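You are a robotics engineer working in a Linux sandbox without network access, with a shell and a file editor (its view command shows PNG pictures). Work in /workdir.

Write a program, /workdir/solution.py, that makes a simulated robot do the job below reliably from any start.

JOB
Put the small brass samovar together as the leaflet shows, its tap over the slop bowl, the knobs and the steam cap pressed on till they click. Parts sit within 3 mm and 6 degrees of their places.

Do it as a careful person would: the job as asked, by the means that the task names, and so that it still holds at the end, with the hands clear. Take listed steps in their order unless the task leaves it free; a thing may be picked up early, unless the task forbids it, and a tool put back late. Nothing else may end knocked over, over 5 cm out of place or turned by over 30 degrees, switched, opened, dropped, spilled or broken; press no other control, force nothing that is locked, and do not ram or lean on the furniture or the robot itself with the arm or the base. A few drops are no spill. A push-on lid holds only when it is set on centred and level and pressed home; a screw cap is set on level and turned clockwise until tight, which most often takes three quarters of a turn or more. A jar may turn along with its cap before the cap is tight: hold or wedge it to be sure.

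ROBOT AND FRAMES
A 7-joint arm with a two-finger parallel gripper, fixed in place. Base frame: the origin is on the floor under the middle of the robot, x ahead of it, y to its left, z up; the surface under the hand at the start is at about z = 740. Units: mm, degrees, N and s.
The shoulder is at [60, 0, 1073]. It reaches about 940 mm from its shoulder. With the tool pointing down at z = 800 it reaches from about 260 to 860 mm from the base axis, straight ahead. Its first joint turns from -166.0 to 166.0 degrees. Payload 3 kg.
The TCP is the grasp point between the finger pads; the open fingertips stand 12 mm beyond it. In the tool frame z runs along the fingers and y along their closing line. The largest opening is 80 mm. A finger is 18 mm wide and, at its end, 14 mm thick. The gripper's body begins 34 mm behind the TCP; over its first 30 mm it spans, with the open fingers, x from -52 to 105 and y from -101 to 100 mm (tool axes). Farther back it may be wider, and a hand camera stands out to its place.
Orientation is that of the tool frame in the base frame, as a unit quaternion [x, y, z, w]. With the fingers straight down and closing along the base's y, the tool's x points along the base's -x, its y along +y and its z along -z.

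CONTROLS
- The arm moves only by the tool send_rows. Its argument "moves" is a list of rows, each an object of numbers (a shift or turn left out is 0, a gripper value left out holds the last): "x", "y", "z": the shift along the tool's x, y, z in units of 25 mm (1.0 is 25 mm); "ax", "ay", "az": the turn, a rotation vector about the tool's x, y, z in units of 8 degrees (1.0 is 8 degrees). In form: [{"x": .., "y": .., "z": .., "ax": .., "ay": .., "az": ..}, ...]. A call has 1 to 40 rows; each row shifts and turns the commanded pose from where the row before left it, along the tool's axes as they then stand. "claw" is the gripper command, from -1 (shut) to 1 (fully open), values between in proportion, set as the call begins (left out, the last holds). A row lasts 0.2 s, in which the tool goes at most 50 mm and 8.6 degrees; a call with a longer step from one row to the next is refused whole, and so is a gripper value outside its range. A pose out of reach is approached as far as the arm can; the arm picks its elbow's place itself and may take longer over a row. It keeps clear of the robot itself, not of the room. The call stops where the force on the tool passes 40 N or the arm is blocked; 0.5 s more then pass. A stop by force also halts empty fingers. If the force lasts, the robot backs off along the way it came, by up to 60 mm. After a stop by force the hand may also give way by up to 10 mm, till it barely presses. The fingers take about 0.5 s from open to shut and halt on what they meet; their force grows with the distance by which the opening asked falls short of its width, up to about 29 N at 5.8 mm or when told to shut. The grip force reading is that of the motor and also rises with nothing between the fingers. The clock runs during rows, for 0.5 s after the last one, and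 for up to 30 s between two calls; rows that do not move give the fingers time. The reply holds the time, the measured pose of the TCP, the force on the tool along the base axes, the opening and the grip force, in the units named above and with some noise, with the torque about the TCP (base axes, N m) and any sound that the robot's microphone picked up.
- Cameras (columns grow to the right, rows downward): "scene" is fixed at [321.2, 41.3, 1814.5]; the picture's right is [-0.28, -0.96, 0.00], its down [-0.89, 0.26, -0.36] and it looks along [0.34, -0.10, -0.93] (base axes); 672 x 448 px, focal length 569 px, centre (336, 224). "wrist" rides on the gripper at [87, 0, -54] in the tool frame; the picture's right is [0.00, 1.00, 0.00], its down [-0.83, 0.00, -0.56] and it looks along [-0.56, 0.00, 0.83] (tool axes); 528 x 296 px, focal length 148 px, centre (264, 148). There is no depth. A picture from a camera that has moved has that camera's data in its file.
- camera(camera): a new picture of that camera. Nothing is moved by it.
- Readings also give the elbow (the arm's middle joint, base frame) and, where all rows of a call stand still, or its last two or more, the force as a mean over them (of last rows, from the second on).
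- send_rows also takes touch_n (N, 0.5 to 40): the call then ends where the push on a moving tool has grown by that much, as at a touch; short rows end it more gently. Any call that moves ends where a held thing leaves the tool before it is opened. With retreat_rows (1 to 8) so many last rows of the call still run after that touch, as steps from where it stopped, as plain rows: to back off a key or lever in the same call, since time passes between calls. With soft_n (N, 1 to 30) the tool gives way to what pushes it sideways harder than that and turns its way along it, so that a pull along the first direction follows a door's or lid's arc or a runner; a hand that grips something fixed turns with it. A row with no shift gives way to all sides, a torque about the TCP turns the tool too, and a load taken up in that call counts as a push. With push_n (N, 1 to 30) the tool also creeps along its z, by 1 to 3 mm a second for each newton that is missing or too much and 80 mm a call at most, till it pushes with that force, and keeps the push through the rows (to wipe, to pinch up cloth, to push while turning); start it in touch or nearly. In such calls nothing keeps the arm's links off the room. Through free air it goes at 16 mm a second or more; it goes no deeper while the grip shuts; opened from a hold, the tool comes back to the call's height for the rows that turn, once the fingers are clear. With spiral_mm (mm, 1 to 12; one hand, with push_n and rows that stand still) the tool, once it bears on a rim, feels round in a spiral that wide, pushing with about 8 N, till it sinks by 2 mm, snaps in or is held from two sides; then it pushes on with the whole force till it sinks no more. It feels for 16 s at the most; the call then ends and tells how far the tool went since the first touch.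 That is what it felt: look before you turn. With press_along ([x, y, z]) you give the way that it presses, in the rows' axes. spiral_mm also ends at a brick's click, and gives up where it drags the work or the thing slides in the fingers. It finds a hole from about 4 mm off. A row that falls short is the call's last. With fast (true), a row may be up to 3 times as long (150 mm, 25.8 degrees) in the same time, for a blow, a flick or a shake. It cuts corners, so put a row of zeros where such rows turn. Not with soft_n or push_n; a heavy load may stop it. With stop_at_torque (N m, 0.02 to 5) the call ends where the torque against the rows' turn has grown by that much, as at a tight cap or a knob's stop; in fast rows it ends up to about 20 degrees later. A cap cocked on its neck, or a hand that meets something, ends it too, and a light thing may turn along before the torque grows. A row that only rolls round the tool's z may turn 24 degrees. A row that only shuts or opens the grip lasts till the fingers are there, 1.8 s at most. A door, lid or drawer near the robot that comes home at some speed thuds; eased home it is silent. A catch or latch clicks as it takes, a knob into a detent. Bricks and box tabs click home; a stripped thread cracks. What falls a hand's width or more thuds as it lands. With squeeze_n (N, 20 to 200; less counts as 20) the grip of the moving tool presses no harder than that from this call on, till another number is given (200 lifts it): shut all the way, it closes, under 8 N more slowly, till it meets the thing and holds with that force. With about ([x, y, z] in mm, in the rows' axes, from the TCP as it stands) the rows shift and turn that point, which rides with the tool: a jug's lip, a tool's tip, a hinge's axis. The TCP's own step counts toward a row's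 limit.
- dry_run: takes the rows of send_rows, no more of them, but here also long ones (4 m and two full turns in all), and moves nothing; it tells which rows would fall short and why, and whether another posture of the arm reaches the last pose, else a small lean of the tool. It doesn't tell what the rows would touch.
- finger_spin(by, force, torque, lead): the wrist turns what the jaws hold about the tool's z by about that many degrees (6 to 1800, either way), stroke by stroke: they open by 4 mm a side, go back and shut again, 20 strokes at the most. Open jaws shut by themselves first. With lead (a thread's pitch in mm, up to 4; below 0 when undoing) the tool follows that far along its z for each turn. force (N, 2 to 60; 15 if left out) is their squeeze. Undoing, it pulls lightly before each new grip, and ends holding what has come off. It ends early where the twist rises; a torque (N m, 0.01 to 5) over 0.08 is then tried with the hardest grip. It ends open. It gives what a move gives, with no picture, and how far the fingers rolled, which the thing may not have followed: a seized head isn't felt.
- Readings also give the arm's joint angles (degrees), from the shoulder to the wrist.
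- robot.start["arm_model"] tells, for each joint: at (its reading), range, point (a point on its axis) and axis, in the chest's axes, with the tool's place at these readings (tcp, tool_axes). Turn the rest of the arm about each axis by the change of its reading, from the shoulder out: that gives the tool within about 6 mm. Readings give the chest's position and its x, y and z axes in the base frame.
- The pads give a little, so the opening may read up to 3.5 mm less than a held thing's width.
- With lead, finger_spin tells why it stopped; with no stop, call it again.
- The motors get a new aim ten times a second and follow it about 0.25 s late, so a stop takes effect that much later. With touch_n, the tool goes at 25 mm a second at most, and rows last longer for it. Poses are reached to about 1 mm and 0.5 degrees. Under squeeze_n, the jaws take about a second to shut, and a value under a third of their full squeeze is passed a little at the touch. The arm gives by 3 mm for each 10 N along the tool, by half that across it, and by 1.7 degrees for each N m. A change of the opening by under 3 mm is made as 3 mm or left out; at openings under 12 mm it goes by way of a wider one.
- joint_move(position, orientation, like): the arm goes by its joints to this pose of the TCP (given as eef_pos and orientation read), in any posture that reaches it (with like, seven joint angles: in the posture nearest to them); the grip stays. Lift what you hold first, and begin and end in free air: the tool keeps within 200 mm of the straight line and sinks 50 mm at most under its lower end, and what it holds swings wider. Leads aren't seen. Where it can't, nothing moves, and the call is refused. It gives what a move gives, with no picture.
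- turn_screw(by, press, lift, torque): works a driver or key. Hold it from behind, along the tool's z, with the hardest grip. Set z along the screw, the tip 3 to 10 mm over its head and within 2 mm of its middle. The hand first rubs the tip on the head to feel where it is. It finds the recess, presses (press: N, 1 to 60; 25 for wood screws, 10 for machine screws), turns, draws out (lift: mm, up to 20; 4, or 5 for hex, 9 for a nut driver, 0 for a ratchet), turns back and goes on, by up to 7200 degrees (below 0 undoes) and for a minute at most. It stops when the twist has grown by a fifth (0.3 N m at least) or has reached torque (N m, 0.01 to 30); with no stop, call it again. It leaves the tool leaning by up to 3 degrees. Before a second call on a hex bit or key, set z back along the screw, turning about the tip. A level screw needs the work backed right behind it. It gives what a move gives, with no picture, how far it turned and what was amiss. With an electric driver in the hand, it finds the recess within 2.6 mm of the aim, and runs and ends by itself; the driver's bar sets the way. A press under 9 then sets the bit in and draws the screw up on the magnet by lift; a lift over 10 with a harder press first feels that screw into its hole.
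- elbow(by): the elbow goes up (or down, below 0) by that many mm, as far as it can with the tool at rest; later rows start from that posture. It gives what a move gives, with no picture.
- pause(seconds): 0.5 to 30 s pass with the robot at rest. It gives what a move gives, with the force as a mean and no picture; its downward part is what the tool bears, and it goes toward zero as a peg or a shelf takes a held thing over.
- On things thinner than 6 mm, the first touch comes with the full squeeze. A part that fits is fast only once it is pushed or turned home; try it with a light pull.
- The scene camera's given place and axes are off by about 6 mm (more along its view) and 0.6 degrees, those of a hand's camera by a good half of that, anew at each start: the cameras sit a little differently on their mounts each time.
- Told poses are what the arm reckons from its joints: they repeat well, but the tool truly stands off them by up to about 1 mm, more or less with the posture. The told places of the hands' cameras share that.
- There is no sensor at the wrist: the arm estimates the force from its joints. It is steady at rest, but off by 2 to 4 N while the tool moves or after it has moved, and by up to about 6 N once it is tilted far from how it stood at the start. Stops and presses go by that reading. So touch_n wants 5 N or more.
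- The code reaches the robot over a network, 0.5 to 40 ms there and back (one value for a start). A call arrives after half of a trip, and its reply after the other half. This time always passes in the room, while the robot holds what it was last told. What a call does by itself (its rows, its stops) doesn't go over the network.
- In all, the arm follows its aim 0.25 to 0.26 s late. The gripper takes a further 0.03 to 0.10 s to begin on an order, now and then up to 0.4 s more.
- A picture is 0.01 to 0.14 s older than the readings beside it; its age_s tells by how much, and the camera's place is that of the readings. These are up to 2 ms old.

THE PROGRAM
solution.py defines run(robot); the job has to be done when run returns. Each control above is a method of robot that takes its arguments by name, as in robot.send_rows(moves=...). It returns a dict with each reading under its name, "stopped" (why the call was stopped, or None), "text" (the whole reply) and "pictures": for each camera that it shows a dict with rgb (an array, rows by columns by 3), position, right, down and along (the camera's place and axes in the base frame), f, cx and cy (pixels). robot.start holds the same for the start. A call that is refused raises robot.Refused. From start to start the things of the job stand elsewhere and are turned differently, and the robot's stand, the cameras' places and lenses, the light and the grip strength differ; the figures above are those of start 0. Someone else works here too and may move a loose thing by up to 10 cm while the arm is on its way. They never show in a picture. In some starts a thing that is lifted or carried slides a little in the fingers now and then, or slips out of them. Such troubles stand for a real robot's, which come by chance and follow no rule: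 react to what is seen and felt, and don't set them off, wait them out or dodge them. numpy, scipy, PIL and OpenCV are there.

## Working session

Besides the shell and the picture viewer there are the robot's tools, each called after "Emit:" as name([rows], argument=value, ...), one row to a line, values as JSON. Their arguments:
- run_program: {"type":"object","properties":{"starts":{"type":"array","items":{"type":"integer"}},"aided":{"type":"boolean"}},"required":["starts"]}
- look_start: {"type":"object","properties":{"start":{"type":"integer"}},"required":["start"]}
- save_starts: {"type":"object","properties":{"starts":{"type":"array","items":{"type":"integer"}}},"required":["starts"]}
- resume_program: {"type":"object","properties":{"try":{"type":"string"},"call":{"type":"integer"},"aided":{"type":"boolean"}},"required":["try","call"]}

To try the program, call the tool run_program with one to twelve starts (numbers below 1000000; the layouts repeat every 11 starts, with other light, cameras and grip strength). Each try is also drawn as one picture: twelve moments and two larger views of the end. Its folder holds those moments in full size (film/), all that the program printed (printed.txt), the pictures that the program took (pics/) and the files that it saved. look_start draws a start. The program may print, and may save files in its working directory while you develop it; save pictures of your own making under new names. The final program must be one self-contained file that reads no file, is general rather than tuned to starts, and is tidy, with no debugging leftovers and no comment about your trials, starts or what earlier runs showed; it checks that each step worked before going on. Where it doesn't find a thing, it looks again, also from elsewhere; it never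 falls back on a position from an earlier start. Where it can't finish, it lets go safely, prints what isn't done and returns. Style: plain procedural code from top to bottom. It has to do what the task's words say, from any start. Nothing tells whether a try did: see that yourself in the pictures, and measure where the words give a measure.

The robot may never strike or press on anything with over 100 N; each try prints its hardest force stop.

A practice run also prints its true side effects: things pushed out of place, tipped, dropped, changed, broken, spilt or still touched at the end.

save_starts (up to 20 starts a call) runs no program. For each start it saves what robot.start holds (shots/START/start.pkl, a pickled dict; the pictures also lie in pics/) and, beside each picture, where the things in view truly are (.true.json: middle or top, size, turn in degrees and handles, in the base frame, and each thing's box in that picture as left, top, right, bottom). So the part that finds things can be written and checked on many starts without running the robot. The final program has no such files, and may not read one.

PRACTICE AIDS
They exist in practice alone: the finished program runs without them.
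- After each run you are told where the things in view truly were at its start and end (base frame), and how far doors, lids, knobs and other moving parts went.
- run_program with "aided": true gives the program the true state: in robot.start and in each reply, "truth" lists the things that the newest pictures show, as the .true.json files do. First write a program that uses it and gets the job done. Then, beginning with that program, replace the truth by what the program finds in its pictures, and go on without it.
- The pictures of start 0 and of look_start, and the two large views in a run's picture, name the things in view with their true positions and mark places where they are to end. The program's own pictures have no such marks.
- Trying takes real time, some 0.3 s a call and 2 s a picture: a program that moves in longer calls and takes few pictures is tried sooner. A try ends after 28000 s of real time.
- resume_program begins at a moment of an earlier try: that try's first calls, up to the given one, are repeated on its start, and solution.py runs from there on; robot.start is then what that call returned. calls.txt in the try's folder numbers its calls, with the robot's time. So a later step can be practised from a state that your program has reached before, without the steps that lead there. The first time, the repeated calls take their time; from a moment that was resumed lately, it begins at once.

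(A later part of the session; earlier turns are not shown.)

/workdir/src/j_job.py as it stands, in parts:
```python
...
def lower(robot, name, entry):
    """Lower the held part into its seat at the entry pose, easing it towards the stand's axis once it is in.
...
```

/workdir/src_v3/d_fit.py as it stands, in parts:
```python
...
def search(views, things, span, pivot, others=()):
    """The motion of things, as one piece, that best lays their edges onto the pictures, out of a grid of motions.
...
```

```bash
cd /workdir && cat src/e_find.py devtail.py
```

```text
# ---------------------------------------------------------------- finding parts on the table

WORK_AREA = np.array([(300, -600), (945, 600)])


def ramp(values, low, high):
    return np.clip((values - low) / (high - low), 0, 1)


def tints(rgb):
    """Each pixel's redness, blueness and brightness, on scales on which a shadow changes the last alone."""
    logs = np.log(cv2.GaussianBlur(rgb, (0, 0), 0.7) + 0.02)
    return np.dstack([logs[..., 0] - logs[..., 1], logs[..., 2] - logs[..., 1], logs[..., 1]])


def table_tint(view):
    pixels = tints(view["rgb"]).reshape(-1, 3)
    greenest = np.median(pixels[pixels[:, 0] < np.percentile(pixels[:, 0], 40)], axis=0)
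    return np.median(pixels[(abs(pixels - greenest)[:, :2] < 0.08).all(axis=1)], axis=0)


def add_colours(view, table):
    """Add to a view how much each pixel looks like any thing and like each material, and which pixels count."""
    red, blue, light = (tints(view["rgb"]) - table).transpose(2, 0, 1)
    thing = np.maximum(ramp(np.hypot(red, 0.7 * blue), 0.08, 0.18), ramp(-light, 0.9, 1.3))
    view.update(thing=thing, brass=thing * ramp(-blue - 0.35 * red, 0.0, 0.12), copper=ramp(red + 0.4 * blue, 0.25, 0.4),
                dark=thing * ramp(-light, 0.3, 0.6) * ramp(blue, -0.3, -0.15),
                white=thing * ramp(blue, -0.05, 0.03) * ramp(light, -0.8, -0.1))
    view["wood"] = view["copper"]
    ground = onto_plane(view, np.dstack(np.indices(thing.shape)[::-1]), TABLE)
    gripper = hidden(view, ground.reshape(-1, 3), []).reshape(thing.shape)
    view["clear"] = ~grown(gripper, 2)
    view["work"] = ((ground[..., :2] > WORK_AREA[0]) & (ground[..., :2] < WORK_AREA[1])).all(axis=2)
    view["pale"] = thing * ramp(light, -0.6, -0.2)
    view["plain"] = view["work"] | (np.maximum(view["brass"], view["copper"]) > 0.6)


def widened(image, radius):
    return cv2.dilate(image, cv2.getStructuringElement(cv2.MORPH_ELLIPSE, (2 * int(radius) + 1,) * 2))


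def grown(mask, radius):
    return widened(mask.astype(np.uint8), radius) > 0


def silhouette(view, name, where):
    """The pixels that a part covers, and the share of the part that is inside the picture."""
    pixel = np.linalg.norm(view["camera"][:3, 3] - where[:3, 3]) / view["f"]
    pixels = project(view, carry(where, SURFACES[name][::int(np.clip(pixel ** 2 / 1.5, 1, 3))]))
    inside = in_frame(view, pixels, 0)
    mask = np.zeros(view["rgb"].shape[:2], np.uint8)
    columns, rows = np.round(pixels[inside]).astype(int).T
    mask[rows, columns] = 1
    return cv2.morphologyEx(mask, cv2.MORPH_CLOSE, np.ones((3 if pixel > 0.9 else 5,) * 2)) > 0, inside.mean()


def unexplained(view, things):
    """The pixels that neither the gripper nor any of the known things accounts for.
    What is dark or white in front of the samovar's brass counts as something else."""
    free = view["clear"].copy()
    odd = grown(cv2.blur(view["dark"] + view["white"] * (view["brass"] < 0.1), (3, 3)) > 0.7, 2)
    for name, where in things:
        covered = grown(silhouette(view, name, where)[0], 2)
        if name in ("stand", *built) and MODELS[name][0]["colour"] == "brass":
            covered &= ~odd
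        free &= ~covered
    return free


def overlap(view, free, name, where):
    """How well a part's silhouette matches the picture in shape and colour, and how much of it could be judged."""
    mask, inside = silhouette(view, name, where)
    free = free & view["plain"]
    seen = mask & free
    if seen.sum() < 12:
        return 0.0, 0.0
    around = grown(mask, int(np.clip(np.sqrt(mask.sum()) / 4, 2, 8))) & ~mask & free
    shape = view["thing"][seen].sum() / (seen.sum() + view["thing"][around].sum())
    colour = min(1.0, view[MODELS[name][0]["colour"]][seen].mean() / 0.4)
    return shape * colour, inside * seen.sum() / mask.sum()


def middle_of(name, where):
    """A level frame at the middle of a part."""
    return pose(carry(where, SURFACES[name].mean(axis=0)))


def resting(name, tilt, turn=0.0, roll=0.0):
    """The pose of a part that lies on the table at the origin, tilted so far from upright."""
    tilted = pose(yaw=turn, pitch=tilt) @ pose(yaw=roll)
    return raised(tilted, TABLE - carry(tilted, SURFACES[name])[:, 2].min())


def lowest_points(points, leans):
    """The height of the lowest of the points for each of these leans of their frame."""
    return (points[:, [0, 2]] @ np.array([np.sin(np.radians(leans)), np.cos(np.radians(leans))])).min(axis=0)


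def tipped_stances(name, step):
    """The ways in which a part may lie after a fall: at each tilt at which its middle is lowest, turned in steps."""
    stances, tilts = [], np.arange(10, 183, 2)
    for roll in range(0, 360, step if name in ("teapot", "body") else 360):
        heights = -lowest_points(carry(pose(yaw=roll), SURFACES[name] - SURFACES[name].mean(axis=0)), tilts)
        for tilt in tilts[1:-1][(heights[1:-1] < heights[:-2]) & (heights[1:-1] <= heights[2:])]:
            stances += [resting(name, tilt, turn, roll) for turn in range(0, 360, step if tilt < 180 else 360)]
    return [where for where in stances if name != "tube" or tilt_of(where) < 175]


def slide_onto(view, free, name, where, pixel):
    """Shift a part over the table, or over the samovar's lid, to where it best covers the patch round a pixel."""
    if "lid" in built and apart(pose(onto_plane(view, pixel, world["lid"][2, 3] + 20)), raised(world["lid"], 20)) < 56:
        where = raised(where, world["lid"][2, 3] + 12.5 - TABLE)
    middle = middle_of(name, where)[:3, 3]
    where = pose(onto_plane(view, pixel, middle[2]) - middle) @ where
    evidence = ((view["thing"] - 0.5) * (free & view["plain"])).astype(np.float32)
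    for _ in range(2):
        mask = silhouette(view, name, where)[0]
        if not mask.any():
            break
        x, y, width, height = cv2.boundingRect(mask.astype(np.uint8))
        span = int(max(width, height) / 3) + 2
        window = np.pad(evidence, span)[y:y + height + 2 * span, x:x + width + 2 * span]
        fit = cv2.matchTemplate(window, mask[y:y + height, x:x + width].astype(np.float32), cv2.TM_CCORR)
        middle = middle_of(name, where)[:3, 3]
        target = project(view, middle) + cv2.minMaxLoc(cv2.GaussianBlur(fit, (3, 3), 0))[3] - span
        where = pose(onto_plane(view, target, middle[2]) - middle) @ where
    return where


def patches(view, free):
    """The middle and the pixels of each unexplained patch in a view."""
    marked = (view["thing"] > 0.5) & free & view["work"]
    count, labels, sizes, middles = cv2.connectedComponentsWithStats(marked.astype(np.uint8))
    return [(middles[k], labels == k) for k in range(1, count) if sizes[k, cv2.CC_STAT_AREA] >= 16]


def best_turn(views, name, where, others=(), turns=range(0, 360, 6)):
    """Turn a part about its axis to where the edges of its tap, spout, pins or bow match the pictures best."""
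    scores = []
    for turn in turns:
        turned, score = where @ pose(yaw=turn), 0.0
        for view in views:
            points, tangents, _ = visible_edges(view, name, turned, others, first=1)
            if len(points):
                pixels, normals = pixels_and_normals(view, turned, points, tangents)
                shift, strength = nearest_edges(view, pixels, normals, 2.0)
                score += (np.sqrt(np.minimum(strength, 0.25)) * np.exp(-(shift / 1.5) ** 2) - 0.12).sum()
        scores.append(score)
    return where @ pose(yaw=turns[int(np.argmax(scores))])


def best_views(views, frees, name, where):
    """The numbers of up to three views that show most of a part from nearest by."""
    distances = [np.linalg.norm(view["camera"][:3, 3] - where[:3, 3]) for view in views]
    shares = np.array([overlap(view, free, name, where)[1] for view, free in zip(views, frees)])
    return [k for k in np.argsort(-shares ** 2 / np.square(distances))[:3] if shares[k] > 0.4]


def rate(views, frees, name, where, others=()):
    """Fit a candidate to the views that show it best. Gives a score from 0 to 1 and the fitted pose."""
    best = best_views(views, frees, name, where)
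    if not best:
        return 0.0, where
    edges = 0.45
    if name != "key block":
        turning = 6.0 * (name not in ROUND or 5 < tilt_of(where) < 175)
        motion, edges = locate([views[k] for k in best], [(name, where)], (7, 7, 0, 0, 0, turning), middle_of(name, where), others)
        where = motion @ where
    shapes, shares = np.array([overlap(views[k], frees[k], name, where) for k in best]).T
    return np.average(shapes, weights=shares + 1e-6) * np.sqrt(min(edges / 0.5, 1.2)), where


def shortlist(tried, merits, count, tilts):
    """The best few of these poses with their merits, and besides the best at each of the given tilts."""
    ranked = sorted(zip(merits, tried), key=lambda entry: -entry[0])
    extra = [next((entry for entry in ranked if abs(tilt_of(entry[1]) - tilt) < 1), ranked[0]) for tilt in tilts]
    return ranked[:count] + [entry for entry in extra if entry[0] < ranked[:count][-1][0]]


def candidates(views, frees, name, stances, others=()):
    """Scored poses for a part: the best of its stances at each unexplained patch of its colour and size."""
    size = np.ptp(SURFACES[name], axis=0).max()
    spots = [(np.linalg.norm(onto_plane(view, middle, TABLE) - view["camera"][:3, 3]), k, middle, mask)
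             for k, (view, free) in enumerate(zip(views, frees)) for middle, mask in patches(view, free)]
    found = []
    for distance, k, middle, mask in sorted(spots, key=lambda spot: spot[0]):
        view, free = views[k], frees[k]
        across = np.sqrt(mask.sum()) * distance / view["f"]
        if not 0.25 < across / size < 2.2 or view[MODELS[name][0]["colour"]][mask].mean() < 0.2:
            continue
        if any(score > 0.45 and mask[silhouette(view, name, where)[0]].sum() > 0.5 * mask.sum() for score, where in found):
            continue
        tried = [slide_onto(view, free, name, stance, middle) for stance in stances]
        shapes = [np.prod(np.power(overlap(view, free, name, where), (1, 0.25))) for where in tried]
        found += [rate(views, frees, name, where, others) for shape, where in shortlist(tried, shapes, 2, [0]) if shape > 0.45]
    found.sort(key=lambda entry: -entry[0])
    if found and name in ("body", "teapot") and tilt_of(found[0][1]) < 5:
        near = [views[k] for k in best_views(views, frees, name, found[0][1])]
        found[0] = rate(views, frees, name, best_turn(near, name, found[0][1], others), others)
    return found


def guesses_at(views, name, stances, spot, others):
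    """The stances that best cover the patch at a spot in close views, with one upright and one upside down."""
    frees = [unexplained(view, others) for view in views]
    spots = [(mask.sum() / (20 + np.linalg.norm(middle - project(view, spot))) ** 3, k, middle)
             for k, (view, free) in enumerate(zip(views, frees)) for middle, mask in patches(view, free)]
    if not spots:
        return []
    _, k, middle = max(spots, key=lambda entry: entry[0])
    tried = [slide_onto(views[k], frees[k], name, stance, middle) for stance in stances]
    shapes = [sum(overlap(view, free, name, where)[0] for view, free in zip(views, frees)) for where in tried]
    return [where for _, where in shortlist(tried, shapes, 12, [0, 180])]


def best_fit(views, name, guesses, others):
    """Fit each guess to close views, first as it rests and then freely. Gives the best score and its pose;
    upside down counts as the least likely."""
    frees = [unexplained(view, others) for view in views]

    def scored(where, match):
        shapes, shares = np.array([overlap(view, free, name, where) for view, free in zip(views, frees)]).T
        return np.mean(0.7 + (shapes - 0.7) * shares) * np.sqrt(match / 0.5), where

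    fits = [(0.0, np.eye(4))]
    for where in guesses:
        turning = 12 * (name not in ROUND or 5 < tilt_of(where) < 175)
        motion, match = locate(views, [(name, where)], (8, 8, 0, 0, 0, turning), middle_of(name, where), others)
        fits.append(scored(motion @ where, match))
    for _, where in sorted(fits[1:], key=lambda fit: -fit[0])[:4]:
        for reach in (9, 6, 4, 2.5):
            where, match = refine(views, name, where, (3, 3, 3, 8, 8, 8), others, middle_of(name, where), reach)
        score, where = scored(where, match)
        fits.append((score / 1.1, where))
    say('  fits', ' | '.join('%.2f %s' % (score, AXIS(where)) for score, where in sorted(fits, key=lambda fit: -fit[0])[:3]))
    return max(fits, key=lambda fit: fit[0] * (0.87 if tilt_of(fit[1]) > 170 else 1))


def upright_stances(name):
    turns = {"stand": range(0, 360, 15), "body": range(0, 360, 60), "teapot": range(0, 360, 20), "key block": range(0, 90, 10)}
    return [resting(name, 0, turn) for turn in turns.get(name, [0])]


def find_upright(views, wanted, things, least):
    """Look for the wanted parts, standing upright. Gives those that score enough as (name, pose) pairs."""
    wanted, found = list(wanted), []
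    frees = [unexplained(view, things) for view in views]
    offers = [(score, name, where) for name in sorted(set(wanted))
              for score, where in candidates(views, frees, name, upright_stances(name), things)]
    for score, name, where in sorted(offers, key=lambda offer: -offer[0]):
        if score > least and name in wanted and not any(clash((name, where), other) for other in things + found):
            wanted.remove(name)
            found.append((name, where))
    return found


def clash(first, second):
    """Whether two things would stand in the same place on the table."""
    radii = [MODELS[name][0]["section"][:, 0].max() for name, _ in (first, second)]
    return np.linalg.norm(first[1][:2, 3] - second[1][:2, 3]) < 0.7 * sum(radii)



# ---------------------------------------------------------------- development logging
import pickle, time, sys, traceback
np.set_printoptions(precision=1, suppress=True, linewidth=170)
LOG = []; TRUTH = {}; CALLS = [0]; LAST = ['']
NAMES={'stand':'samovar stand','slop bowl':'slop bowl','ash cup':'ash cup','collar':'draught collar','grate':'fire grate','body':'samovar body','tube':'fire tube','key':'tap key','ring':'rim ring','lid':'brass lid','crown':'samovar crown','teapot':'flowered teapot','sieve':'leaf sieve','china lid':'china lid','knob':'lid knob','second knob':'lid knob','steam cap':'steam cap'}
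OUT = open('trace.txt', 'w')
def say(*a): print(f'[{CALLS[0]}]', *a, file=OUT, flush=True)
def P(T): return f'{T[:3,3]} yaw {yaw_of(T):.0f} tilt {tilt_of(T):.0f}'
def AXIS(T): return f'{T[:3,3].round(1)} t{tilt_of(T):.0f} d{np.degrees(np.arctan2(T[1,2],T[0,2])):.0f}'
def vec(M): return np.array([*M[:3,3],*Rotation.from_matrix(M[:3,:3]).as_rotvec(degrees=True)])
def ERR(n, T):
    ts = TRUTH.get(NAMES.get(n), [])
    if not ts: return ''
    U = min((pose((*t['centre'][:2],t['foot_top_z'][0]),t['yaw']+90)@pose(({'stand':36.3,'body':26}.get(n,0),0,0)) for t in ts), key=lambda U: apart(U, T))
    return f"err {(T-U)[:3,3]}" + ('' if n in ROUND else f' {wrapped(yaw_of(T)-yaw_of(U)):.1f}')
class Logged:
    def __init__(s, robot): s.r = robot; s.Refused = robot.Refused; s.start = robot.start; s.keep(robot.start)
    def keep(s, r):
        t = r.get('truth')
        if t:
            t = t['things'] if isinstance(t, dict) else t
            for n in {x['name'] for x in t}: TRUTH[n] = [x for x in t if x['name'] == n]
    def __getattr__(s, name):
        f = getattr(s.r, name)
        def call(**kw):
            r = f(**kw); CALLS[0] += 1; s.keep(r)
            who = '/'.join(fr.name for fr in traceback.extract_stack()[:-1] if fr.name not in ('run', '<module>', 'move', 'look') and fr.filename == call.__code__.co_filename)
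            if name == 'camera':
                p = dict(r['pictures'][kw['camera']]); p['rgb'] = cv2.imencode('.png', np.asarray(p['rgb'], np.uint8))[1]
                p.update(cam=kw['camera'], hand=arm['hand'], opening=arm['opening'], tag=who, call=CALLS[0], truth=r.get('truth'), mount=arm.get('mount'), world=dict(world), built=list(built), tint=room.get('tint'))
                LOG.append(p); print(f'   [{CALLS[0]}] picture {len(LOG)-1} {who}', file=OUT)
            elif name != 'dry_run':
                extra = [l for l in r['text'].split('\n') if not l.startswith(('time', 'eef_pos', 'orientation', 'force', 'wrist_torque', 'grip_width', 'finger_force', 'joint angles', 'elbow', 'chest', 'joints allow', 'stops so far', 'stopped in', 'mean force')) and l.strip()]
                print(f"   [{CALLS[0]}] {who} {name[:5]}", {k: round(v, 2) for k, v in kw.items() if k not in ('moves', 'position', 'orientation', 'like')} or '', 't', r['time'], r['eef_pos'], 'F', r['force'], 'w', r['grip_width'], r['finger_force'], 'q', [round(x) for x in r['joint angles']], ('STOP ' + r['stopped'][:90]) if r['stopped'] else '', extra or '', file=OUT, flush=True)
            return r
        return call
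_run = run
def run(robot):
    t = time.process_time()
    try: _run(Logged(robot))
    except Exception:
        say(traceback.format_exc()); raise
    finally:
        pickle.dump(LOG, open('log.pkl', 'wb')); pickle.dump(room, open('room.pkl', 'wb')); say('END built', len(built), 'pictures', len(LOG), 'cpu', round(time.process_time() - t))
```

```bash
cd /workdir && ls runs | tail -14; cat rs.sh tr.sh tc.sh; cat dev.py; cat pv.py; cat ed.py
```

```text
026_start1
026_start2
026_start3
026_start5
026_start6
026_start7
027_start5
028_start5
029_start10
029_start15
029_start16
029_start3
029_start8
029_start9
#!/bin/bash
# short story of a run: the events that aren't routine
for d in runs/$1*; do echo "== $d"; grep -E "^\[|STOP|leant|heard" $d/trace.txt | grep -E "${2:-inspect |put down|MISSED|GONE|DROPPED|WOULD|END|Error|SHORT|AMISS|plan .* 0 |leant|blocked|passed|left the tool|out of reach}" | sed -E "s/\[\{'name[^}]*'centre': (\[[^]]*\])[^}]*'tilt': ([0-9]+).*/ TRUE \1 t\2/; s/np.float64//g; s/ q \[[^]]*\]//; s/install\///; s/ +/ /g; s/\[ /[/g; s/^ //" | cut -c1-${W:-140}; done
#!/bin/bash
# tr.sh RUNGLOB [from-regex] [to-regex] : the program's own lines
awk -v a="${2:-.}" -v b="${3:-ZZZZ}" '$0~a{f=1} f&&/^\[/{print} f&&$0~b{exit}' runs/$1*/trace.txt | sed -E 's/ +/ /g; s/\[ /[/g; s/np.float64//g' | cut -c1-${W:-170}
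#!/bin/bash
# tc.sh RUNGLOB first last : all lines of these calls
awk -v a=$2 -v b=$3 '{n=$1; gsub(/[][]/,"",n)} n+0>=a&&n+0<=b' runs/$1*/trace.txt | sed -E 's/ q \[[^]]*\]//; s/ +/ /g; s/put_in_place\///; s/ send_//' | cut -c1-${W:-190}
import pickle,glob,sys,time,json,re
for _f in sorted(glob.glob('/workdir/src/[a-z]_*.py')): exec(compile(open(_f).read(),_f,'exec'))
FLIP=np.diag([-1.,1,-1,1])
def loadlog(run):
    return pickle.load(open(glob.glob(f'/workdir/runs/{run:03d}_*')[0]+'/log.pkl','rb'))
def oldview(p,corr=np.eye(4)):
    H=np.eye(4); H[:3,:3]=Rotation.from_quat(p['quat']).as_matrix(); H[:3,3]=p['tcp']
    return prepare(p,corr,H@FLIP if p['cam']=='wrist' else None,p['width'])
def overlay(view,things,K=4,half=None,tag='',others=()):
    im=(255*np.clip(view['rgb'][:,:,::-1],0,1)**0.8).astype(np.uint8)
    im=cv2.resize(im,None,fx=K,fy=K,interpolation=cv2.INTER_CUBIC); allp=[]
    for n,T in things:
        P,t,o=visible_edges(view,n,T,[x for x in things if x[1] is not T]+list(others))
        if not len(P): continue
        px=project(view,carry(T,P)); allp.append(px)
        for q,oo in zip((px+.5)*K-.5,o): cv2.circle(im,(int(q[0]*16),int(q[1]*16)),14,(0,0,255) if oo else (255,80,0),-1,cv2.LINE_AA,4)
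    if half:
        px=np.vstack(allp) if allp else view['centre'][None]; c=(px.min(0)+px.max(0))/2*K
        im=cv2.getRectSubPix(im,(2*half,2*half),(float(int(c[0])+.5),float(int(c[1])+.5)))
    if view['f']<200: im=im[::-1,::-1].copy()
    cv2.putText(im,tag,(3,14),0,.5,(0,255,255),1)
    return im
def sheet(ims,cols,out='/workdir/pics/a.png'):
    ims=list(ims)
    while len(ims)%cols: ims.append(ims[0]*0)
    cv2.imwrite(out,np.vstack([np.hstack(ims[i:i+cols]) for i in range(0,len(ims),cols)]))
np.set_printoptions(precision=2,suppress=True,linewidth=170)
def view_of(p,corr=None):
    if 'hand' not in p: return oldview(p,np.eye(4) if corr is None else corr)
    q=dict(p); q['rgb']=cv2.imdecode(p['rgb'],1)
    if p['cam']!='wrist': return prepare(q,np.eye(4))
    return prepare(q,p['mount'] if corr is None else corr,p['hand'],p['opening'])
def load15(s):
    return pickle.load(open(f'/workdir/runs/015_start{s}/log.pkl','rb'))
NAMES={'stand':'samovar stand','slop bowl':'slop bowl','ash cup':'ash cup','collar':'draught collar','grate':'fire grate','body':'samovar body','tube':'fire tube','key':'tap key','ring':'rim ring','lid':'brass lid','crown':'samovar crown','teapot':'flowered teapot','sieve':'leaf sieve','china lid':'china lid','knob':'lid knob','steam cap':'steam cap'}
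BACK={v:k for k,v in NAMES.items()}
def things_of(t):
    if not t: return []
    return t['things'] if isinstance(t,dict) else t
def tpose(t):
    n=BACK.get(t['name']); T=pose((*t['centre'][:2],t['foot_top_z'][0]),t['yaw']+90)
    return T@pose(({'stand':36.3,'body':26}.get(n,0),0,0))
def raw(p,g=.8):
    im=cv2.imdecode(p['rgb'],1)[:,:,::-1]
    if p['cam']=='wrist': im=im[::-1,::-1]
    return np.ascontiguousarray((255*(im/255.)**g).astype(np.uint8))
from scipy.optimize import least_squares
NOM=np.array([[0,.83,.56,-86.61],[1,0,0,-.1],[0,.56,-.83,54.41],[0,0,0,1.]])
def vec(M): return np.array([*M[:3,3],*Rotation.from_matrix(M[:3,:3]).as_rotvec(degrees=True)])
def say(*a): print(*a)
def P(T): return f'{T[:3,3]} yaw {yaw_of(T):.0f} tilt {tilt_of(T):.0f}'
def ERR(*a): return ''
def AXIS(T): return f'{T[:3,3].round(1)} t{tilt_of(T):.0f} d{np.degrees(np.arctan2(T[1,2],T[0,2])):.0f}'
TRUTH={}
def restore(run,call):
    d=glob.glob(f'/workdir/runs/{run}*')[0]; L=pickle.load(open(d+'/log.pkl','rb')); room.update(pickle.load(open(d+'/room.pkl','rb')))
    k=max(i for i,p in enumerate(L) if p['call']<=call); p=L[k]
    world.clear(); world.update(p['world']); built[:]=p['built']; arm.update(hand=p['hand'],aim=p['hand'],opening=p['opening'],mount=p['mount'])
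    return L,k
def cview(p):
    v=view_of(p); add_colours(v,room['tint']); return v
import sys
from dev import *
# pv.py RUNDIR name pics... : crops round a part, raw and with its model drawn
L=pickle.load(open(glob.glob('runs/'+sys.argv[1]+'*')[0]+'/log.pkl','rb')); ims=[]; K=int(sys.argv[3]); half=150
for i in map(int,sys.argv[4:]):
    p=L[i]; v=view_of(p); W=(L[i+1] if i+1<len(L) else p)['world']; n=sys.argv[2]; th=[(n,W[n])]; ot=[x for x in W.items() if x[0]!=n]
    px=project(v,carry(W[n],SURFACES[n].mean(0)))*K
    big=cv2.resize((255*np.clip(v['rgb'][:,:,::-1],0,1)**0.7).astype(np.uint8),None,fx=K,fy=K,interpolation=cv2.INTER_CUBIC)
    a=cv2.getRectSubPix(big,(2*half,2*half),(float(px[0]),float(px[1])))[::-1,::-1].copy(); cv2.putText(a,f"{i} {p['tag']}",(3,14),0,.5,(0,255,255),1)
    ims.append(np.vstack([a,overlay(v,th,K,half,others=ot)]))
sheet(ims,min(len(ims),5))
def edit(f,*pairs):
    s=open(f).read()
    for a,b in pairs:
        assert s.count(a)==1,(s.count(a),a)
        s=s.replace(a,b)
    open(f,'w').write(s)
def swap(f,name,new):
    import re
    s=open(f).read(); m=re.search(r'^def '+name+r'\(.*?(?=^\S|\Z)',s.replace('\ndef '+name+'(','\ndef '+name+'('),re.S|re.M)
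    a=s.index('def '+name+'('); m=re.search(r'\n\n\n|\Z',s[a:]); s=s[:a]+new.strip('\n')+s[a+m.start():]
    open(f,'w').write(s if s.endswith('\n') else s+'\n')
```

```bash
cd /workdir && W=150 ./tr.sh 029_start15 'plan lid' 'plan knob' | head -120
```

```text
[179] plan lid 28 [('6.89', '[831.8 -344.9 769.4] yaw -29 tilt 20', 0, 48)]
[181] fit lid match 0.45 loose 0.56 [0.7 -0.5 -1.1 -0.2 -0.1 -0. ]
[181] sight lid [833.5 -345. 740. ] yaw 1 tilt 0 match 0.45 shape 0.97 err [-0.5 -0. 0. ] -0.8
[183] fit lid match 0.40 loose 0.51 [1.2 -0.6 -0.9 -0.2 -0.3 -0.7]
[183] sight lid [833. -345. 740.] yaw 1 tilt 0 match 0.40 shape 0.97 err [-1. 0. 0.] -0.5
[187] gripped lid 48.1 match 0.34 [-1.6 -0.3 0.5 0.4 -0.1 0.2] err [-1.9 0.6 0. ] -0.2
[192] held lid [1.7 -4.6] across 4.2 match 0.44 [1.6 -4.6 0. ] 0.44
[192] SLID
[192] stack [0.4 -0.3 0.1] match 0.44
[192] guide tube [0.2 0.3 0. ] match 0.56 err [-0.3 0.4 -0. ]
[192] in sight 0.35
[194] lowered (0, 0) [-1. 0.7 1.7] -2.0
[198] fit lid match 0.33 loose 0.49 [0.4 -0.1 -1.5 0.1 0.7 2.3]
[198] placed lid [-0.4 0.2 0. ] match 0.33 err [-1. 0.4 0. ] -2.0
[198] plan steam cap 148 [('0.00', '[587.2 -318.2 755. ] yaw -30 tilt 0', 30, 14.7)]
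[200] fit steam cap match 0.58 loose 0.71 [0.2 -0.1 0.1 -1.6 -2.4 0. ]
[200] sight steam cap [588.5 -318.1 740. ] yaw -0 tilt 0 match 0.58 shape 0.88 err [-0.5 0.9 0. ]
[202] fit steam cap match 0.57 loose 0.69 [0.2 -0.1 0.1 -1.8 -2.5 0. ]
[202] sight steam cap [588.4 -318.1 740. ] yaw -0 tilt 0 match 0.57 shape 0.93 err [-0.6 0.9 0. ]
[206] gripped steam cap 14.8 match 0.48 [0.4 0. 0. -0.1 -0. 0.1] err [-0.7 0.8 0. ]
[210] held steam cap [2.3 -2.1] across 0.7 match 0.50 [1.9 -1.7 -3.1] 0.64
[210] TILTED
[210] stack [0.5 -0.1 0. ] match 0.49
[210] guide lid [0.1 0.2 1.4] match 0.30 err [-1. 0.6 -0. ] -0.7
[210] in sight 0.72
[212] SHORT (0, 0) [-0.1 -0.4 6.1] 4.0
[214] held steam cap [0. -0.1] across 0.1 match 0.51 [0. -0.1 0.2] 0.51
[214] stack [0.5 0.1 -0.1] match 0.48
[214] guide lid [-0. -0.2 0.5] match 0.32 err [-1. 0.3 -0. ] -0.2
[214] in sight 0.75
[228] pressed False 23.4 [2. 0.2 -5.7]
[229] lowered (0, 0) [-0.9 0.1 -5.2] 0.4
[233] fit steam cap match 0.47 loose 0.46 [0.2 -0. -0.1 -0.1 -0.9 -0. ]
[233] placed steam cap [-3.5 -0.1 0. ] match 0.47 err [2.2 -0. 3.5]
[240] fits 0.51 [789.2 15.3 898.9] t9 d-117 | 0.48 [786.7 13.5 901.5] t0 d0 | 0.39 [791.2 14.5 906. ] t0 d0
[240] inspect steam cap at [789. 15.3 909.5] 0.51 [789.2 15.3 898.9] t9 d-117 [{'name': 'steam cap', 'centre': [784.0, 15.0, 912.0], 'size': [16.0, 16
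[254] pressed False 31.0 [3.2 0.3 -0.2]
[265] fits 0.49 [783.4 15.1 906.1] t12 d94 | 0.48 [787.5 13.8 901.9] t14 d117 | 0.44 [786.3 16.4 901.5] t0 d0
[265] inspect steam cap at [788.9 14.2 906.8] 0.49 [783.4 15.1 906.1] t12 d94 [{'name': 'steam cap', 'centre': [784.0, 15.0, 912.0], 'size': [16.0, 16
[265] plan steam cap 39 [('3.48', '[783.2 18.1 920.8] yaw -2 tilt 12', 0, 14.7)]
[267] fit steam cap match 0.30 loose 0.39 [0.7 0.3 0.3 0.8 -0.4 -0. ]
[267] sight steam cap [782.7 14. 906.1] yaw -2 tilt 12 match 0.30 shape 0.53 err [-1.3 -1. 8.1]
[269] fit steam cap match 0.29 loose 0.29 [-0.4 -0.1 -0.2 0.2 0.2 0. ]
[269] sight steam cap [784.6 14.4 906.1] yaw -2 tilt 12 match 0.29 shape 0.53 err [0.6 -0.6 8.1]
[273] gripped steam cap 14.8 match 0.09 [0.6 -0.2 -0.3 0.3 -0.2 0. ] err [0.7 -1.4 8.1]
[276] held steam cap [-1.9 -10. ] across 9.6 match 0.24 [-2.6 -10.2 -10.3] 0.25
[276] SLID
[276] stack [1. -0.1 -0.1] match 0.48
[276] guide lid [1.7 -1.9 0.8] match 0.31 err [-0.1 -0.4 -0. ] 0.6
[276] in sight 0.68
[284] pressed False 6.2 [0.3 0.4 -3.3]
[285] lowered (0, 0) [-0.7 0.3 -3.1] -1.0
[289] fit steam cap match 0.32 loose 0.26 [0. 1.6 -0. -1.3 0.1 0. ]
[289] placed steam cap [-2.9 1.8 0. ] match 0.32 err [4.5 -4.3 4.5]
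[296] fits 0.52 [787.5 17.5 900.5] t12 d81 | 0.50 [785.3 19.4 902.7] t8 d62 | 0.47 [787.1 21.3 901.5] t0 d0
[296] inspect steam cap at [791. 14.1 909.5] 0.52 [787.5 17.5 900.5] t12 d81 [{'name': 'steam cap', 'centre': [784.0, 20.0, 910.0], 'size': [16.0, 16.
[296] plan steam cap 49 [('3.36', '[788. 20.8 916.8] yaw 16 tilt 13', 345, 14.7)]
[298] fit steam cap match 0.32 loose 0.33 [-0.4 0. -0.7 0.6 0.4 -0. ]
[298] sight steam cap [784.9 18.1 900.5] yaw 0 tilt 12 match 0.32 shape 0.52 err [0.9 -1.9 3.5]
[300] fit steam cap match 0.36 loose 0.34 [-0.2 -0. -0.2 0.9 0.2 -0. ]
[300] sight steam cap [784.7 18.1 900.5] yaw 0 tilt 12 match 0.36 shape 0.20 err [0.7 -1.9 3.5]
[300] plan steam cap 41 [('3.48', '[785.3 21.1 915.2] yaw 0 tilt 12', 0, 14.7)]
[303] fit steam cap match 0.31 loose 0.32 [-0.8 0.2 -0.8 -0.6 0.1 -0. ]
[303] sight steam cap [784.7 18.2 900.5] yaw 4 tilt 12 match 0.31 shape 0.50 err [0.7 -1.8 3.5]
[305] fit steam cap match 0.28 loose 0.31 [0.1 0.2 -0.9 0.3 0.4 -0.1]
[305] sight steam cap [785.3 18. 900.5] yaw 8 tilt 12 match 0.28 shape 0.56 err [1.3 -2. 3.5]
[312] search steam cap [(0.08, '[718.6 15.4 747.8] t90 d-180'), (0.05, '[708.3 9.7 755.1] t138 d66')]
[314] search steam cap [(0.08, '[718.6 15.4 747.8] t90 d-180'), (0.05, '[708.3 9.7 755.1] t138 d66')]
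[321] fits 0.53 [785. 20.4 901.5] t0 d0 | 0.53 [785. 18.7 898. ] t8 d93 | 0.39 [785.1 20.4 907.8] t16 d7
[321] inspect steam cap at [791.7 13.8 909.5] 0.53 [785. 20.4 901.5] t0 d0 [{'name': 'steam cap', 'centre': [784.0, 20.0, 910.0], 'size': [16.0, 16.0,
[321] plan steam cap 41 [('2.50', '[785. 20.4 916.5] yaw 0 tilt 0', 0, 14.7)]
[323] fit steam cap match 0.27 loose 0.28 [-0.6 -0.2 -0.8 0.2 0.1 0. ]
[323] sight steam cap [787.7 21.8 901.5] yaw 0 tilt 0 match 0.27 shape 0.54 err [3.7 1.8 4.5]
[325] fit steam cap match 0.34 loose 0.38 [0.3 -0.2 0.2 -1.1 0.3 -0. ]
[325] sight steam cap [785.8 20.7 901.5] yaw 0 tilt 0 match 0.34 shape 0.57 err [1.8 0.7 4.5]
[329] gripped steam cap 15.2 match 0.21 [-0.2 -0.6 -0.5 0.1 -0. -0. ] err [3.9 -0.4 2.5]
[332] held steam cap [-2.7 -8.1] across 8.3 match 0.15 [-0.7 -10. 2.8] 0.17
[332] SLID
[334] held steam cap [-2.5 -9.8] across 9.7 match 0.17 [-1.9 -9.2 2.8] 0.15
[334] SLID
[334] stack [0.7 -0.8 -0. ] match 0.47
[334] guide lid [-0.1 -1. 0.7] match 0.24 err [-0.2 -0.4 -0. ] -6.7
[334] in sight 0.63
[340] pressed False 0.5 [0.4 -0.3 -4.1]
[341] lowered (0, 0) [0.3 -0.3 -4.1] -0.4
[345] fit steam cap match 0.27 loose 0.23 [-0.5 0.1 -0.6 0.3 1.3 -0. ]
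[345] placed steam cap [-0.7 0.9 0. ] match 0.27 err [6.7 5.3 1.5]
[359] pressed False 30.7 [3.6 -0.2 -1.3]
[362] plan knob 236 [('0.55', '[482.1 -167.4 759. ] yaw -15 tilt 0', 105, 17.3)]
```

```bash
cd /workdir && for d in runs/02[69]_start*; do echo "== $d"; awk '/plan steam cap/{f=1} /plan crown/{f=0} f&&/^\[/' $d/trace.txt | grep -E "plan |held|guide|SHORT|pressed|TILT|SLID" | sed -E 's/ +/ /g; s/\[ /[/g; s/np.float64//g; s/^\[[0-9]+\] //; s/plan ([a-z ]+) [0-9]+ .*yaw (-?[0-9]+) tilt ([0-9]+)., ([0-9]+).*/\n\1 y\2 t\3 s\4:/; s/held [a-z ]+(\[[^]]*\]).*/h\1/; s/guide lid (\[[^]]*\]).*/g\1/; s/SHORT (\([^)]*\)) \[[^ ]* [^ ]* ([^ ]*) ?\].*/S\1\2/; s/pressed (.)[a-z]* ([0-9.-]*) \[[^ ]* [^ ]* ([^ ]*) ?\]/P\1 \2 \3/' | tr '\n' ' ' | sed -E 's/ (steam cap|knob|second knob) y/\n\1 y/g' | cut -c1-330 | head -5; echo; done
```

```text
== runs/026_start1

steam cap y-30 t8 s30: h[0.9 -0.9] g[-1.1 -0.7 0.6] PT 15.0 -1.3 
knob y-15 t0 s300: h[-1.2 0.7] g[0.2 0.2 -0.1] PT 15.9 -0.3 
second knob y-30 t0 s300: h[0.8 -1. ] g[0.4 0.7 -0.7] S(0, 0)7.4 h[0.4 -0.6] g[-0.2 0.2 -0.1] PT 18.2 -0.9 

== runs/026_start2

steam cap y-0 t4 s0: h[-0.1 -0.3] g[0.3 0.1 -0.2] PT 18.3 -2.1 
knob y-0 t0 s75: h[-0. 0.1] g[0.1 -1.9 -1.4] PT 18.8 -0.4 
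second knob y-15 t0 s300: h[0.9 -1.1] g[0.3 -1.2 -0.2] PT 15.4 -0.8 

== runs/026_start3

== runs/026_start5

steam cap y15 t0 s345: h[0. -0.1] TILTED g[-1.1 -0.1 0.7] PT 16.0 -1.1 
knob y-30 t0 s105: h[-0.6 0.4] g[1.6 -0. 1.2] S(0, 0)7.9 h[-0. -0.1] g[-2.7 -0.7 -0.1] S(0, 0)7.9 h[-0.1 -0.1] g[3.1 -0.1 0.3] S(1.3, 0)7.8 h[-1.8 0.9] g[0.4 -0. 0.1] S(-1.3, 0)7.9 h[-1.1 1. ] g[-0.4 -0.6 -0.1] PT 13.6 -0.1 
second knob y-15 t0 s285: h[0.5 -0.1] TILTED g[-3.1 1.5 -0.1] S(0, 0)9. h[0.2 -0.3] g[1.1 0.4 -0.7] PT 15.1 0.5 

== runs/026_start6

steam cap y15 t0 s345: h[-0.1 0.4] g[-0.9 0.3 -0.8] PT 16.3 -1. 
knob y-15 t0 s105: h[2. -1.3] g[0.2 2.7 0.9] S(0, 0)7. h[1.6 -1.1] g[0.1 0.1 -0. ] S(0, 0)7.3 h[0.1 -0.1] g[-2.3 -0.3 0.3] S(1.3, 0)7.4 h[0.1 -0. ] g[0.1 0.3 -1.4] S(-1.3, 0)7.3 h[0.6 -0.4] g[-0.4 -0.2 -0.1] PT 13.4 -1.3 
second knob y-15 t0 s90: h[0.1 -0.4] g[1.6 -1.7 -0.1] PT 20.4 -0.9 

== runs/026_start7

steam cap y-30 t0 s15: h[-0.6 -0.3] TILTED g[-0.2 0.8 0.3] PT 21.2 -2.1 
knob y-15 t0 s285: h[-0.6 0.5] g[-1. -1.8 -2. ] PT 15.2 -0.3 
second knob y-15 t0 s285: h[0.7 -0.4] g[-0.3 0.1 -0.5] PT 21.9 -1.1 

== runs/029_start10

steam cap y-30 t0 s30: h[0.5 -0.5] g[-0.2 0.5 -0.4] PT 22.2 -1.1 
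knob y-15 t0 s105: h[0.5 -0. ] g[-0.1 0.3 0.3] PT 22.6 -0.6 
second knob y-0 t0 s270: h[0. -0.1] g[-0.6 -0.2 -0.7] PT 15.8 -0.3 

== runs/029_start15

steam cap y-30 t0 s30: h[2.3 -2.1] TILTED g[0.1 0.2 1.4] S(0, 0)6.1 h[0. -0.1] g[-0. -0.2 0.5] PF 23.4 -5.7 PF 31.0 -0.2 
steam cap y-2 t12 s0: h[-1.9 -10. ] SLID g[1.7 -1.9 0.8] PF 6.2 -3.3 
steam cap y16 t13 s345: 
steam cap y0 t12 s0: 

== runs/029_start16

steam cap y15 t0 s345: h[0.3 0. ] g[-1.1 -0.1 -0.5] PT 16.3 -0.3 
knob y-30 t0 s315: plan knob 252 [('14.96', '[472.2 35.1 756.4] yaw 33 tilt 32', None, (17.8))] h[0.3 0.6] 
knob y15 t0 s270: plan knob 308 [('8.06', '[636.8 379.9 755.9] yaw 103 tilt 20', None, (17.8))] h[-0. 4.9] 
knob y30 t0 s255: h[-1.4 0.9] TILTED g[1.5 0.9 -1. ] S(0, 0)11.3 h[0.2 -0.3] g[-0. -0. 1.7] S(0, 0)9.7 h[0.4 -0.5] g[-0. 0.1 -1.2] S(1.3, 0)11. h[0. 0.] g[0.2 -0.1 0.2] PT 16.1 1.3 

== runs/029_start3

steam cap y-15 t0 s15: 
steam cap y-15 t0 s15: h[3.1 -2.4] g[-1.1 0.5 0.5] PT 17.3 -0.5 
knob y-15 t0 s105: h[0.2 -0.6] g[0.1 -0.5 -0.1] S(0, 0)8.2 h[0.4 -0.6] g[0.2 -0. -0.3] S(0, 0)7.8 h[1.1 -0.7] g[0.1 0.2 -0. ] S(1.3, 0)8.5 h[0.8 -0.7] g[0.1 -0. -0.1] PT 8.7 -1.2 
second knob y-30 t0 s315: h[0.6 -0.2] TILTED g[0.2 -0.5 1.3] PT 21.1 -1.1 

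== runs/029_start8

steam cap y-30 t0 s30: h[1.1 -1.5] g[0.2 -0.1 -1.2] PT 20.2 -1.5 
knob y-15 t0 s90: h[0.6 -0.8] g[-0.2 -0.3 -0.3] S(0, 0)8.9 h[0.3 -0.2] g[0. 0.4 1.1] S(0, 0)8.9 h[0.3 -0.1] g[-0. -0. 0.2] S(1.3, 0)9.3 h[0.2 -0.2] g[-0. -0.3 0.6] PT 15.5 -0.8 
second knob y-15 t0 s285: h[0.6 -0.7] g[0.2 -1. -1.3] PT 18.2 -0.5 

== runs/029_start9

steam cap y15 t0 s345: h[-0.3 -0.5] g[-0.1 0.3 0. ] PT 17.0 -0.9 
knob y-15 t0 s90: h[1.2 -0.5] g[0.2 -0.6 0.1] PT 20.6 -0.4 
second knob y-30 t0 s315: h[0.5 -1. ] g[-0.8 0.7 0.1] S(0, 0)7.7 h[0.2 -0.6] g[0. 0.5 -1. ] S(0, 0)7. h[0.6 0.1] g[0. 0.4 0.2] S(1.3, 0)8. h[0.1 -0.4] g[-0.2 0.1 0.3] PT 16.1 -1.1 
```

```bash
cd /workdir && for r in 029_start8 029_start9; do echo == $r; awk '/plan knob/{f=1} /plan crown/{f=0} f' runs/$r/trace.txt | grep -E "SHORT|lower send|^\[.*guide|pressed" | sed -E 's/ q \[[^]]*\]//; s/ +/ /g; s/install\/put_in_place\/set_in\///; s/ send_//; s/STOP.*/STOP/' | cut -c1-150 | head -24; done
```

```text
== 029_start8
[233] guide lid [-0.2 -0.3 -0.3] match 0.32 err [-0.4 0.5 0. ] -1.9
 [234] lower t 432.4 [757.0, 53.4, 933.1] F [-1.0, 0.6, 2.0] w 17.3 31.4 
 [235] lower {'touch_n': 8} t 434.1 [757.3, 53.5, 930.4] F [-0.3, 0.8, 1.6] w 17.3 31.0 STOP
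[235] SHORT (0, 0) [ 0.8 -0.7 8.9] 1.6
[237] guide lid [0. 0.4 1.1] match 0.32 err [-0.3 0.9 0. ] -0.8
 [238] lower t 437.0 [757.0, 53.8, 933.6] F [-1.5, 0.2, 1.5] w 17.3 31.3 
 [239] lower {'touch_n': 8} t 438.6 [756.8, 54.1, 930.4] F [-1.0, 0.6, 1.6] w 17.3 30.6 STOP
[239] SHORT (0, 0) [ 1.1 -0.5 8.9] 1.6
[241] guide lid [-0. -0. 0.2] match 0.33 err [-0.3 0.9 0. ] -0.6
 [242] lower t 441.6 [757.8, 53.7, 933.4] F [-0.8, 0.4, 0.7] w 17.3 31.4 
 [243] lower {'touch_n': 8} t 443.2 [757.9, 54.0, 930.8] F [-0.9, 0.4, 1.3] w 17.3 30.7 STOP
[243] SHORT (1.3, 0) [ 2.4 -0.5 9.3] 1.3
[245] guide lid [-0. -0.3 0.6] match 0.32 err [-0.3 0.6 0. ] 0.0
 [246] lower t 446.1 [755.2, 53.7, 932.8] F [-1.3, 0.2, 1.2] w 17.3 31.5 
 [247] lower {'touch_n': 8} t 447.8 [754.4, 53.5, 923.5] F [-0.7, 0.8, 1.1] w 17.3 30.7 
[253] pressed True 15.5 [ 1.9 0.1 -0.8]
[269] guide lid [ 0.2 -1. -1.3] match 0.27 err [-0.1 0.6 0. ] -1.3
 [270] lower t 477.6 [756.3, -28.4, 933.9] F [-1.6, -0.1, 1.5] w 17.3 30.9 
 [271] lower {'touch_n': 8} t 479.1 [755.7, -28.4, 923.8] F [-1.4, 0.9, 0.5] w 17.3 30.8 
[278] pressed True 18.2 [ 1.2 -0.7 -0.5]
== 029_start9
[240] guide lid [ 0.2 -0.6 0.1] match 0.35 err [ 0. 0.4 -0. ] 0.3
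 [241] lower t 445.7 [774.1, 53.9, 932.8] F [1.3, -4.0, 0.1] w 17.0 38.0 
 [242] lower {'touch_n': 8} t 447.2 [773.8, 54.4, 923.3] F [0.3, -3.3, 1.2] w 17.0 37.7 
[250] pressed True 20.6 [ 0.9 1.5 -0.4]
[267] guide lid [-0.8 0.7 0.1] match 0.36 err [ 0.2 1. -0. ] 1.4
 [268] lower t 479.9 [778.5, -26.5, 932.9] F [-0.9, -1.6, 0.6] w 17.2 37.5 
 [269] lower {'touch_n': 8} t 481.4 [779.3, -26.8, 928.7] F [-1.7, -3.0, 7.2] w 17.2 38.1 
[269] SHORT (0, 0) [ 0.3 -0.9 7.7] 7.2
[271] guide lid [ 0. 0.5 -1. ] match 0.39 err [ 0.1 0.5 -0. ] 0.4
 [272] lower t 484.6 [778.5, -25.6, 933.4] F [0.4, -2.2, -0.1] w 17.2 38.2 
 [273] lower {'touch_n': 8} t 486.1 [778.6, -26.5, 928.3] F [-0.9, -4.7, 6.3] w 17.2 37.9 
[273] SHORT (0, 0) [ 0.3 -1.1 7. ] 6.3
[275] guide lid [0. 0.4 0.2] match 0.39 err [ 0.1 0.9 -0. ] 0.7
 [276] lower t 489.3 [779.6, -25.4, 932.7] F [-0.2, -4.0, 2.5] w 17.2 38.2 
 [277] lower {'touch_n': 8} t 491.1 [779.5, -25.7, 929.1] F [-0.7, -3.6, 2.4] w 17.2 38.0 STOP
[277] SHORT (1.3, 0) [ 1.1 -0.9 8. ] 2.4
[279] guide lid [-0.2 0.1 0.3] match 0.40 err [-0. 1. -0.] 0.9
 [280] lower t 494.1 [776.9, -25.0, 933.1] F [-0.1, -2.8, -0.3] w 17.2 38.0 
 [281] lower {'touch_n': 8} t 495.9 [777.3, -25.9, 928.0] F [0.7, -2.6, -0.2] w 17.2 37.8 STOP
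[290] pressed True 16.1 [ 0.5 -0.6 -1.1]
```

```bash
cd /workdir && cat > t31.py <<'E'
import re,glob,numpy as np
np.set_printoptions(precision=1,suppress=True)
E=[]
for d in sorted(glob.glob('runs/02[69]_*')):
    last=None;pre=None;first=None
    for l in open(d+'/trace.txt'):
        m=re.search(r"set_in/lower(/press)? send_ (\{[^}]*\})? ?t [\d.]+ \[([^\]]*)\]",l)
        if m:
            p=np.array(eval(m.group(3)))
            if not m.group(1) and not m.group(2): pre=p
            if not m.group(1) and m.group(2): first=p
            last=p
        m=re.search(r"pressed (\w+) ([\d.-]+) \[([^\]]*)\]",l)
        if m and m.group(1)=='True' and pre is not None:
            g=last-np.array([float(x) for x in m.group(3).split()])
            E.append([*(pre-g),*(first-g),*(last-g)]); pre=None
E=np.array(E); print(E); print(E.mean(0),E.std(0))
E
python3 t31.py | tail -42
```

```text
[[ 0.7 -0.9  9.9  0.7 -0.9  1.8  2.4 -0.2 -1.3]
 [ 0.5 -0.5 10.4  0.5 -0.3  1.7  0.9  0.3 -0.3]
 [ 0.   0.  11.3  0.8 -0.8  6.9  0.5 -0.3 -0.9]
 [ 0.9  0.8 10.2  0.8  0.8  1.9  2.8  0.3 -2.1]
 [-0.3  0.  11.3 -0.4 -0.4  2.9  0.9  0.4 -0.4]
 [ 0.1 -0.5 12.5 -0.7  0.1  2.3  0.7 -0.6 -0.8]
 [ 0.4  0.5 10.6  1.  -0.1  5.7  1.6  0.3 -1.1]
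 [-0.5 -0.2 11.9 -0.3 -0.2  2.7  0.3  0.2 -0.1]
 [-0.3  0.3 12.4 -0.6  0.5  2.8  0.1 -0.4  0.5]
 [ 0.4 -0.2 11.1  1.  -0.3  5.4  1.  -0.2 -1. ]
 [-0.2 -0.6 11.9  0.2 -0.5  3.2  0.6  0.2 -1.3]
 [ 0.   0.3 11.9 -0.3  0.2  2.2  0.9 -0.6 -0.9]
 [ 0.1 -0.3 11.8  0.1 -1.   4.5  1.9  0.3 -2.1]
 [-0.4 -0.4 11.8 -0.2 -0.4  2.7  0.2  0.1 -0.3]
 [ 0.4 -0.4 12.1  0.5 -0.4  2.7  1.4 -1.3 -1.1]
 [-0.5  0.1 10.8  0.6  0.5  5.1  2.4  0.  -1.1]
 [-0.1  0.  12.7 -0.1 -0.7  3.5  1.3  0.9 -0.6]
 [ 0.  -0.1 12.3  0.4 -0.2  3.7  0.7 -0.7 -0.3]
 [-0.3  1.1 11.6 -0.6  1.6  2.8  0.   2.2  0.1]
 [ 0.1 -0.1 12.2  0.4 -0.2  3.2  0.8 -0.7 -0.8]
 [ 0.3 -0.1 11.7  0.1 -0.3  3.3  1.4 -0.1 -0.3]
 [-0.1  0.6 11.7 -0.1  0.9  2.9  0.6  1.3  1.3]
 [-0.6  0.5 12.  -0.3 -0.3  3.6  0.8 -1.3  0.5]
 [ 0.7  0.7 11.   0.6  1.1  2.6  2.9  1.  -0.5]
 [-0.3 -0.2 11.4  0.5  0.9  6.8  0.5  0.2 -1.2]
 [-0.1 -0.1 12.1 -0.5  0.   3.   1.1 -1.3 -1.1]
 [-0.3  0.3 10.6  0.1  0.2  4.8  2.4  0.1 -1.5]
 [ 1.4 -0.4 11.3  0.6 -0.6  2.   1.9  0.1 -0.8]
 [ 0.8  0.1 12.6  0.2  0.1  2.5  1.2 -0.7 -0.5]
 [ 0.4 -0.5 11.7  0.4 -0.1  5.   1.8 -0.9 -0.9]
 [ 0.1  0.1 12.  -0.2  0.6  2.5  0.9  1.5 -0.4]
 [-0.2 -0.2 11.8  0.2 -1.1  6.7  0.5 -0.6 -1.1]]
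[ 0.1 -0.  11.6  0.2 -0.   3.5  1.2 -0.  -0.7] [0.5 0.4 0.7 0.5 0.6 1.5 0.8 0.8 0.7]
```

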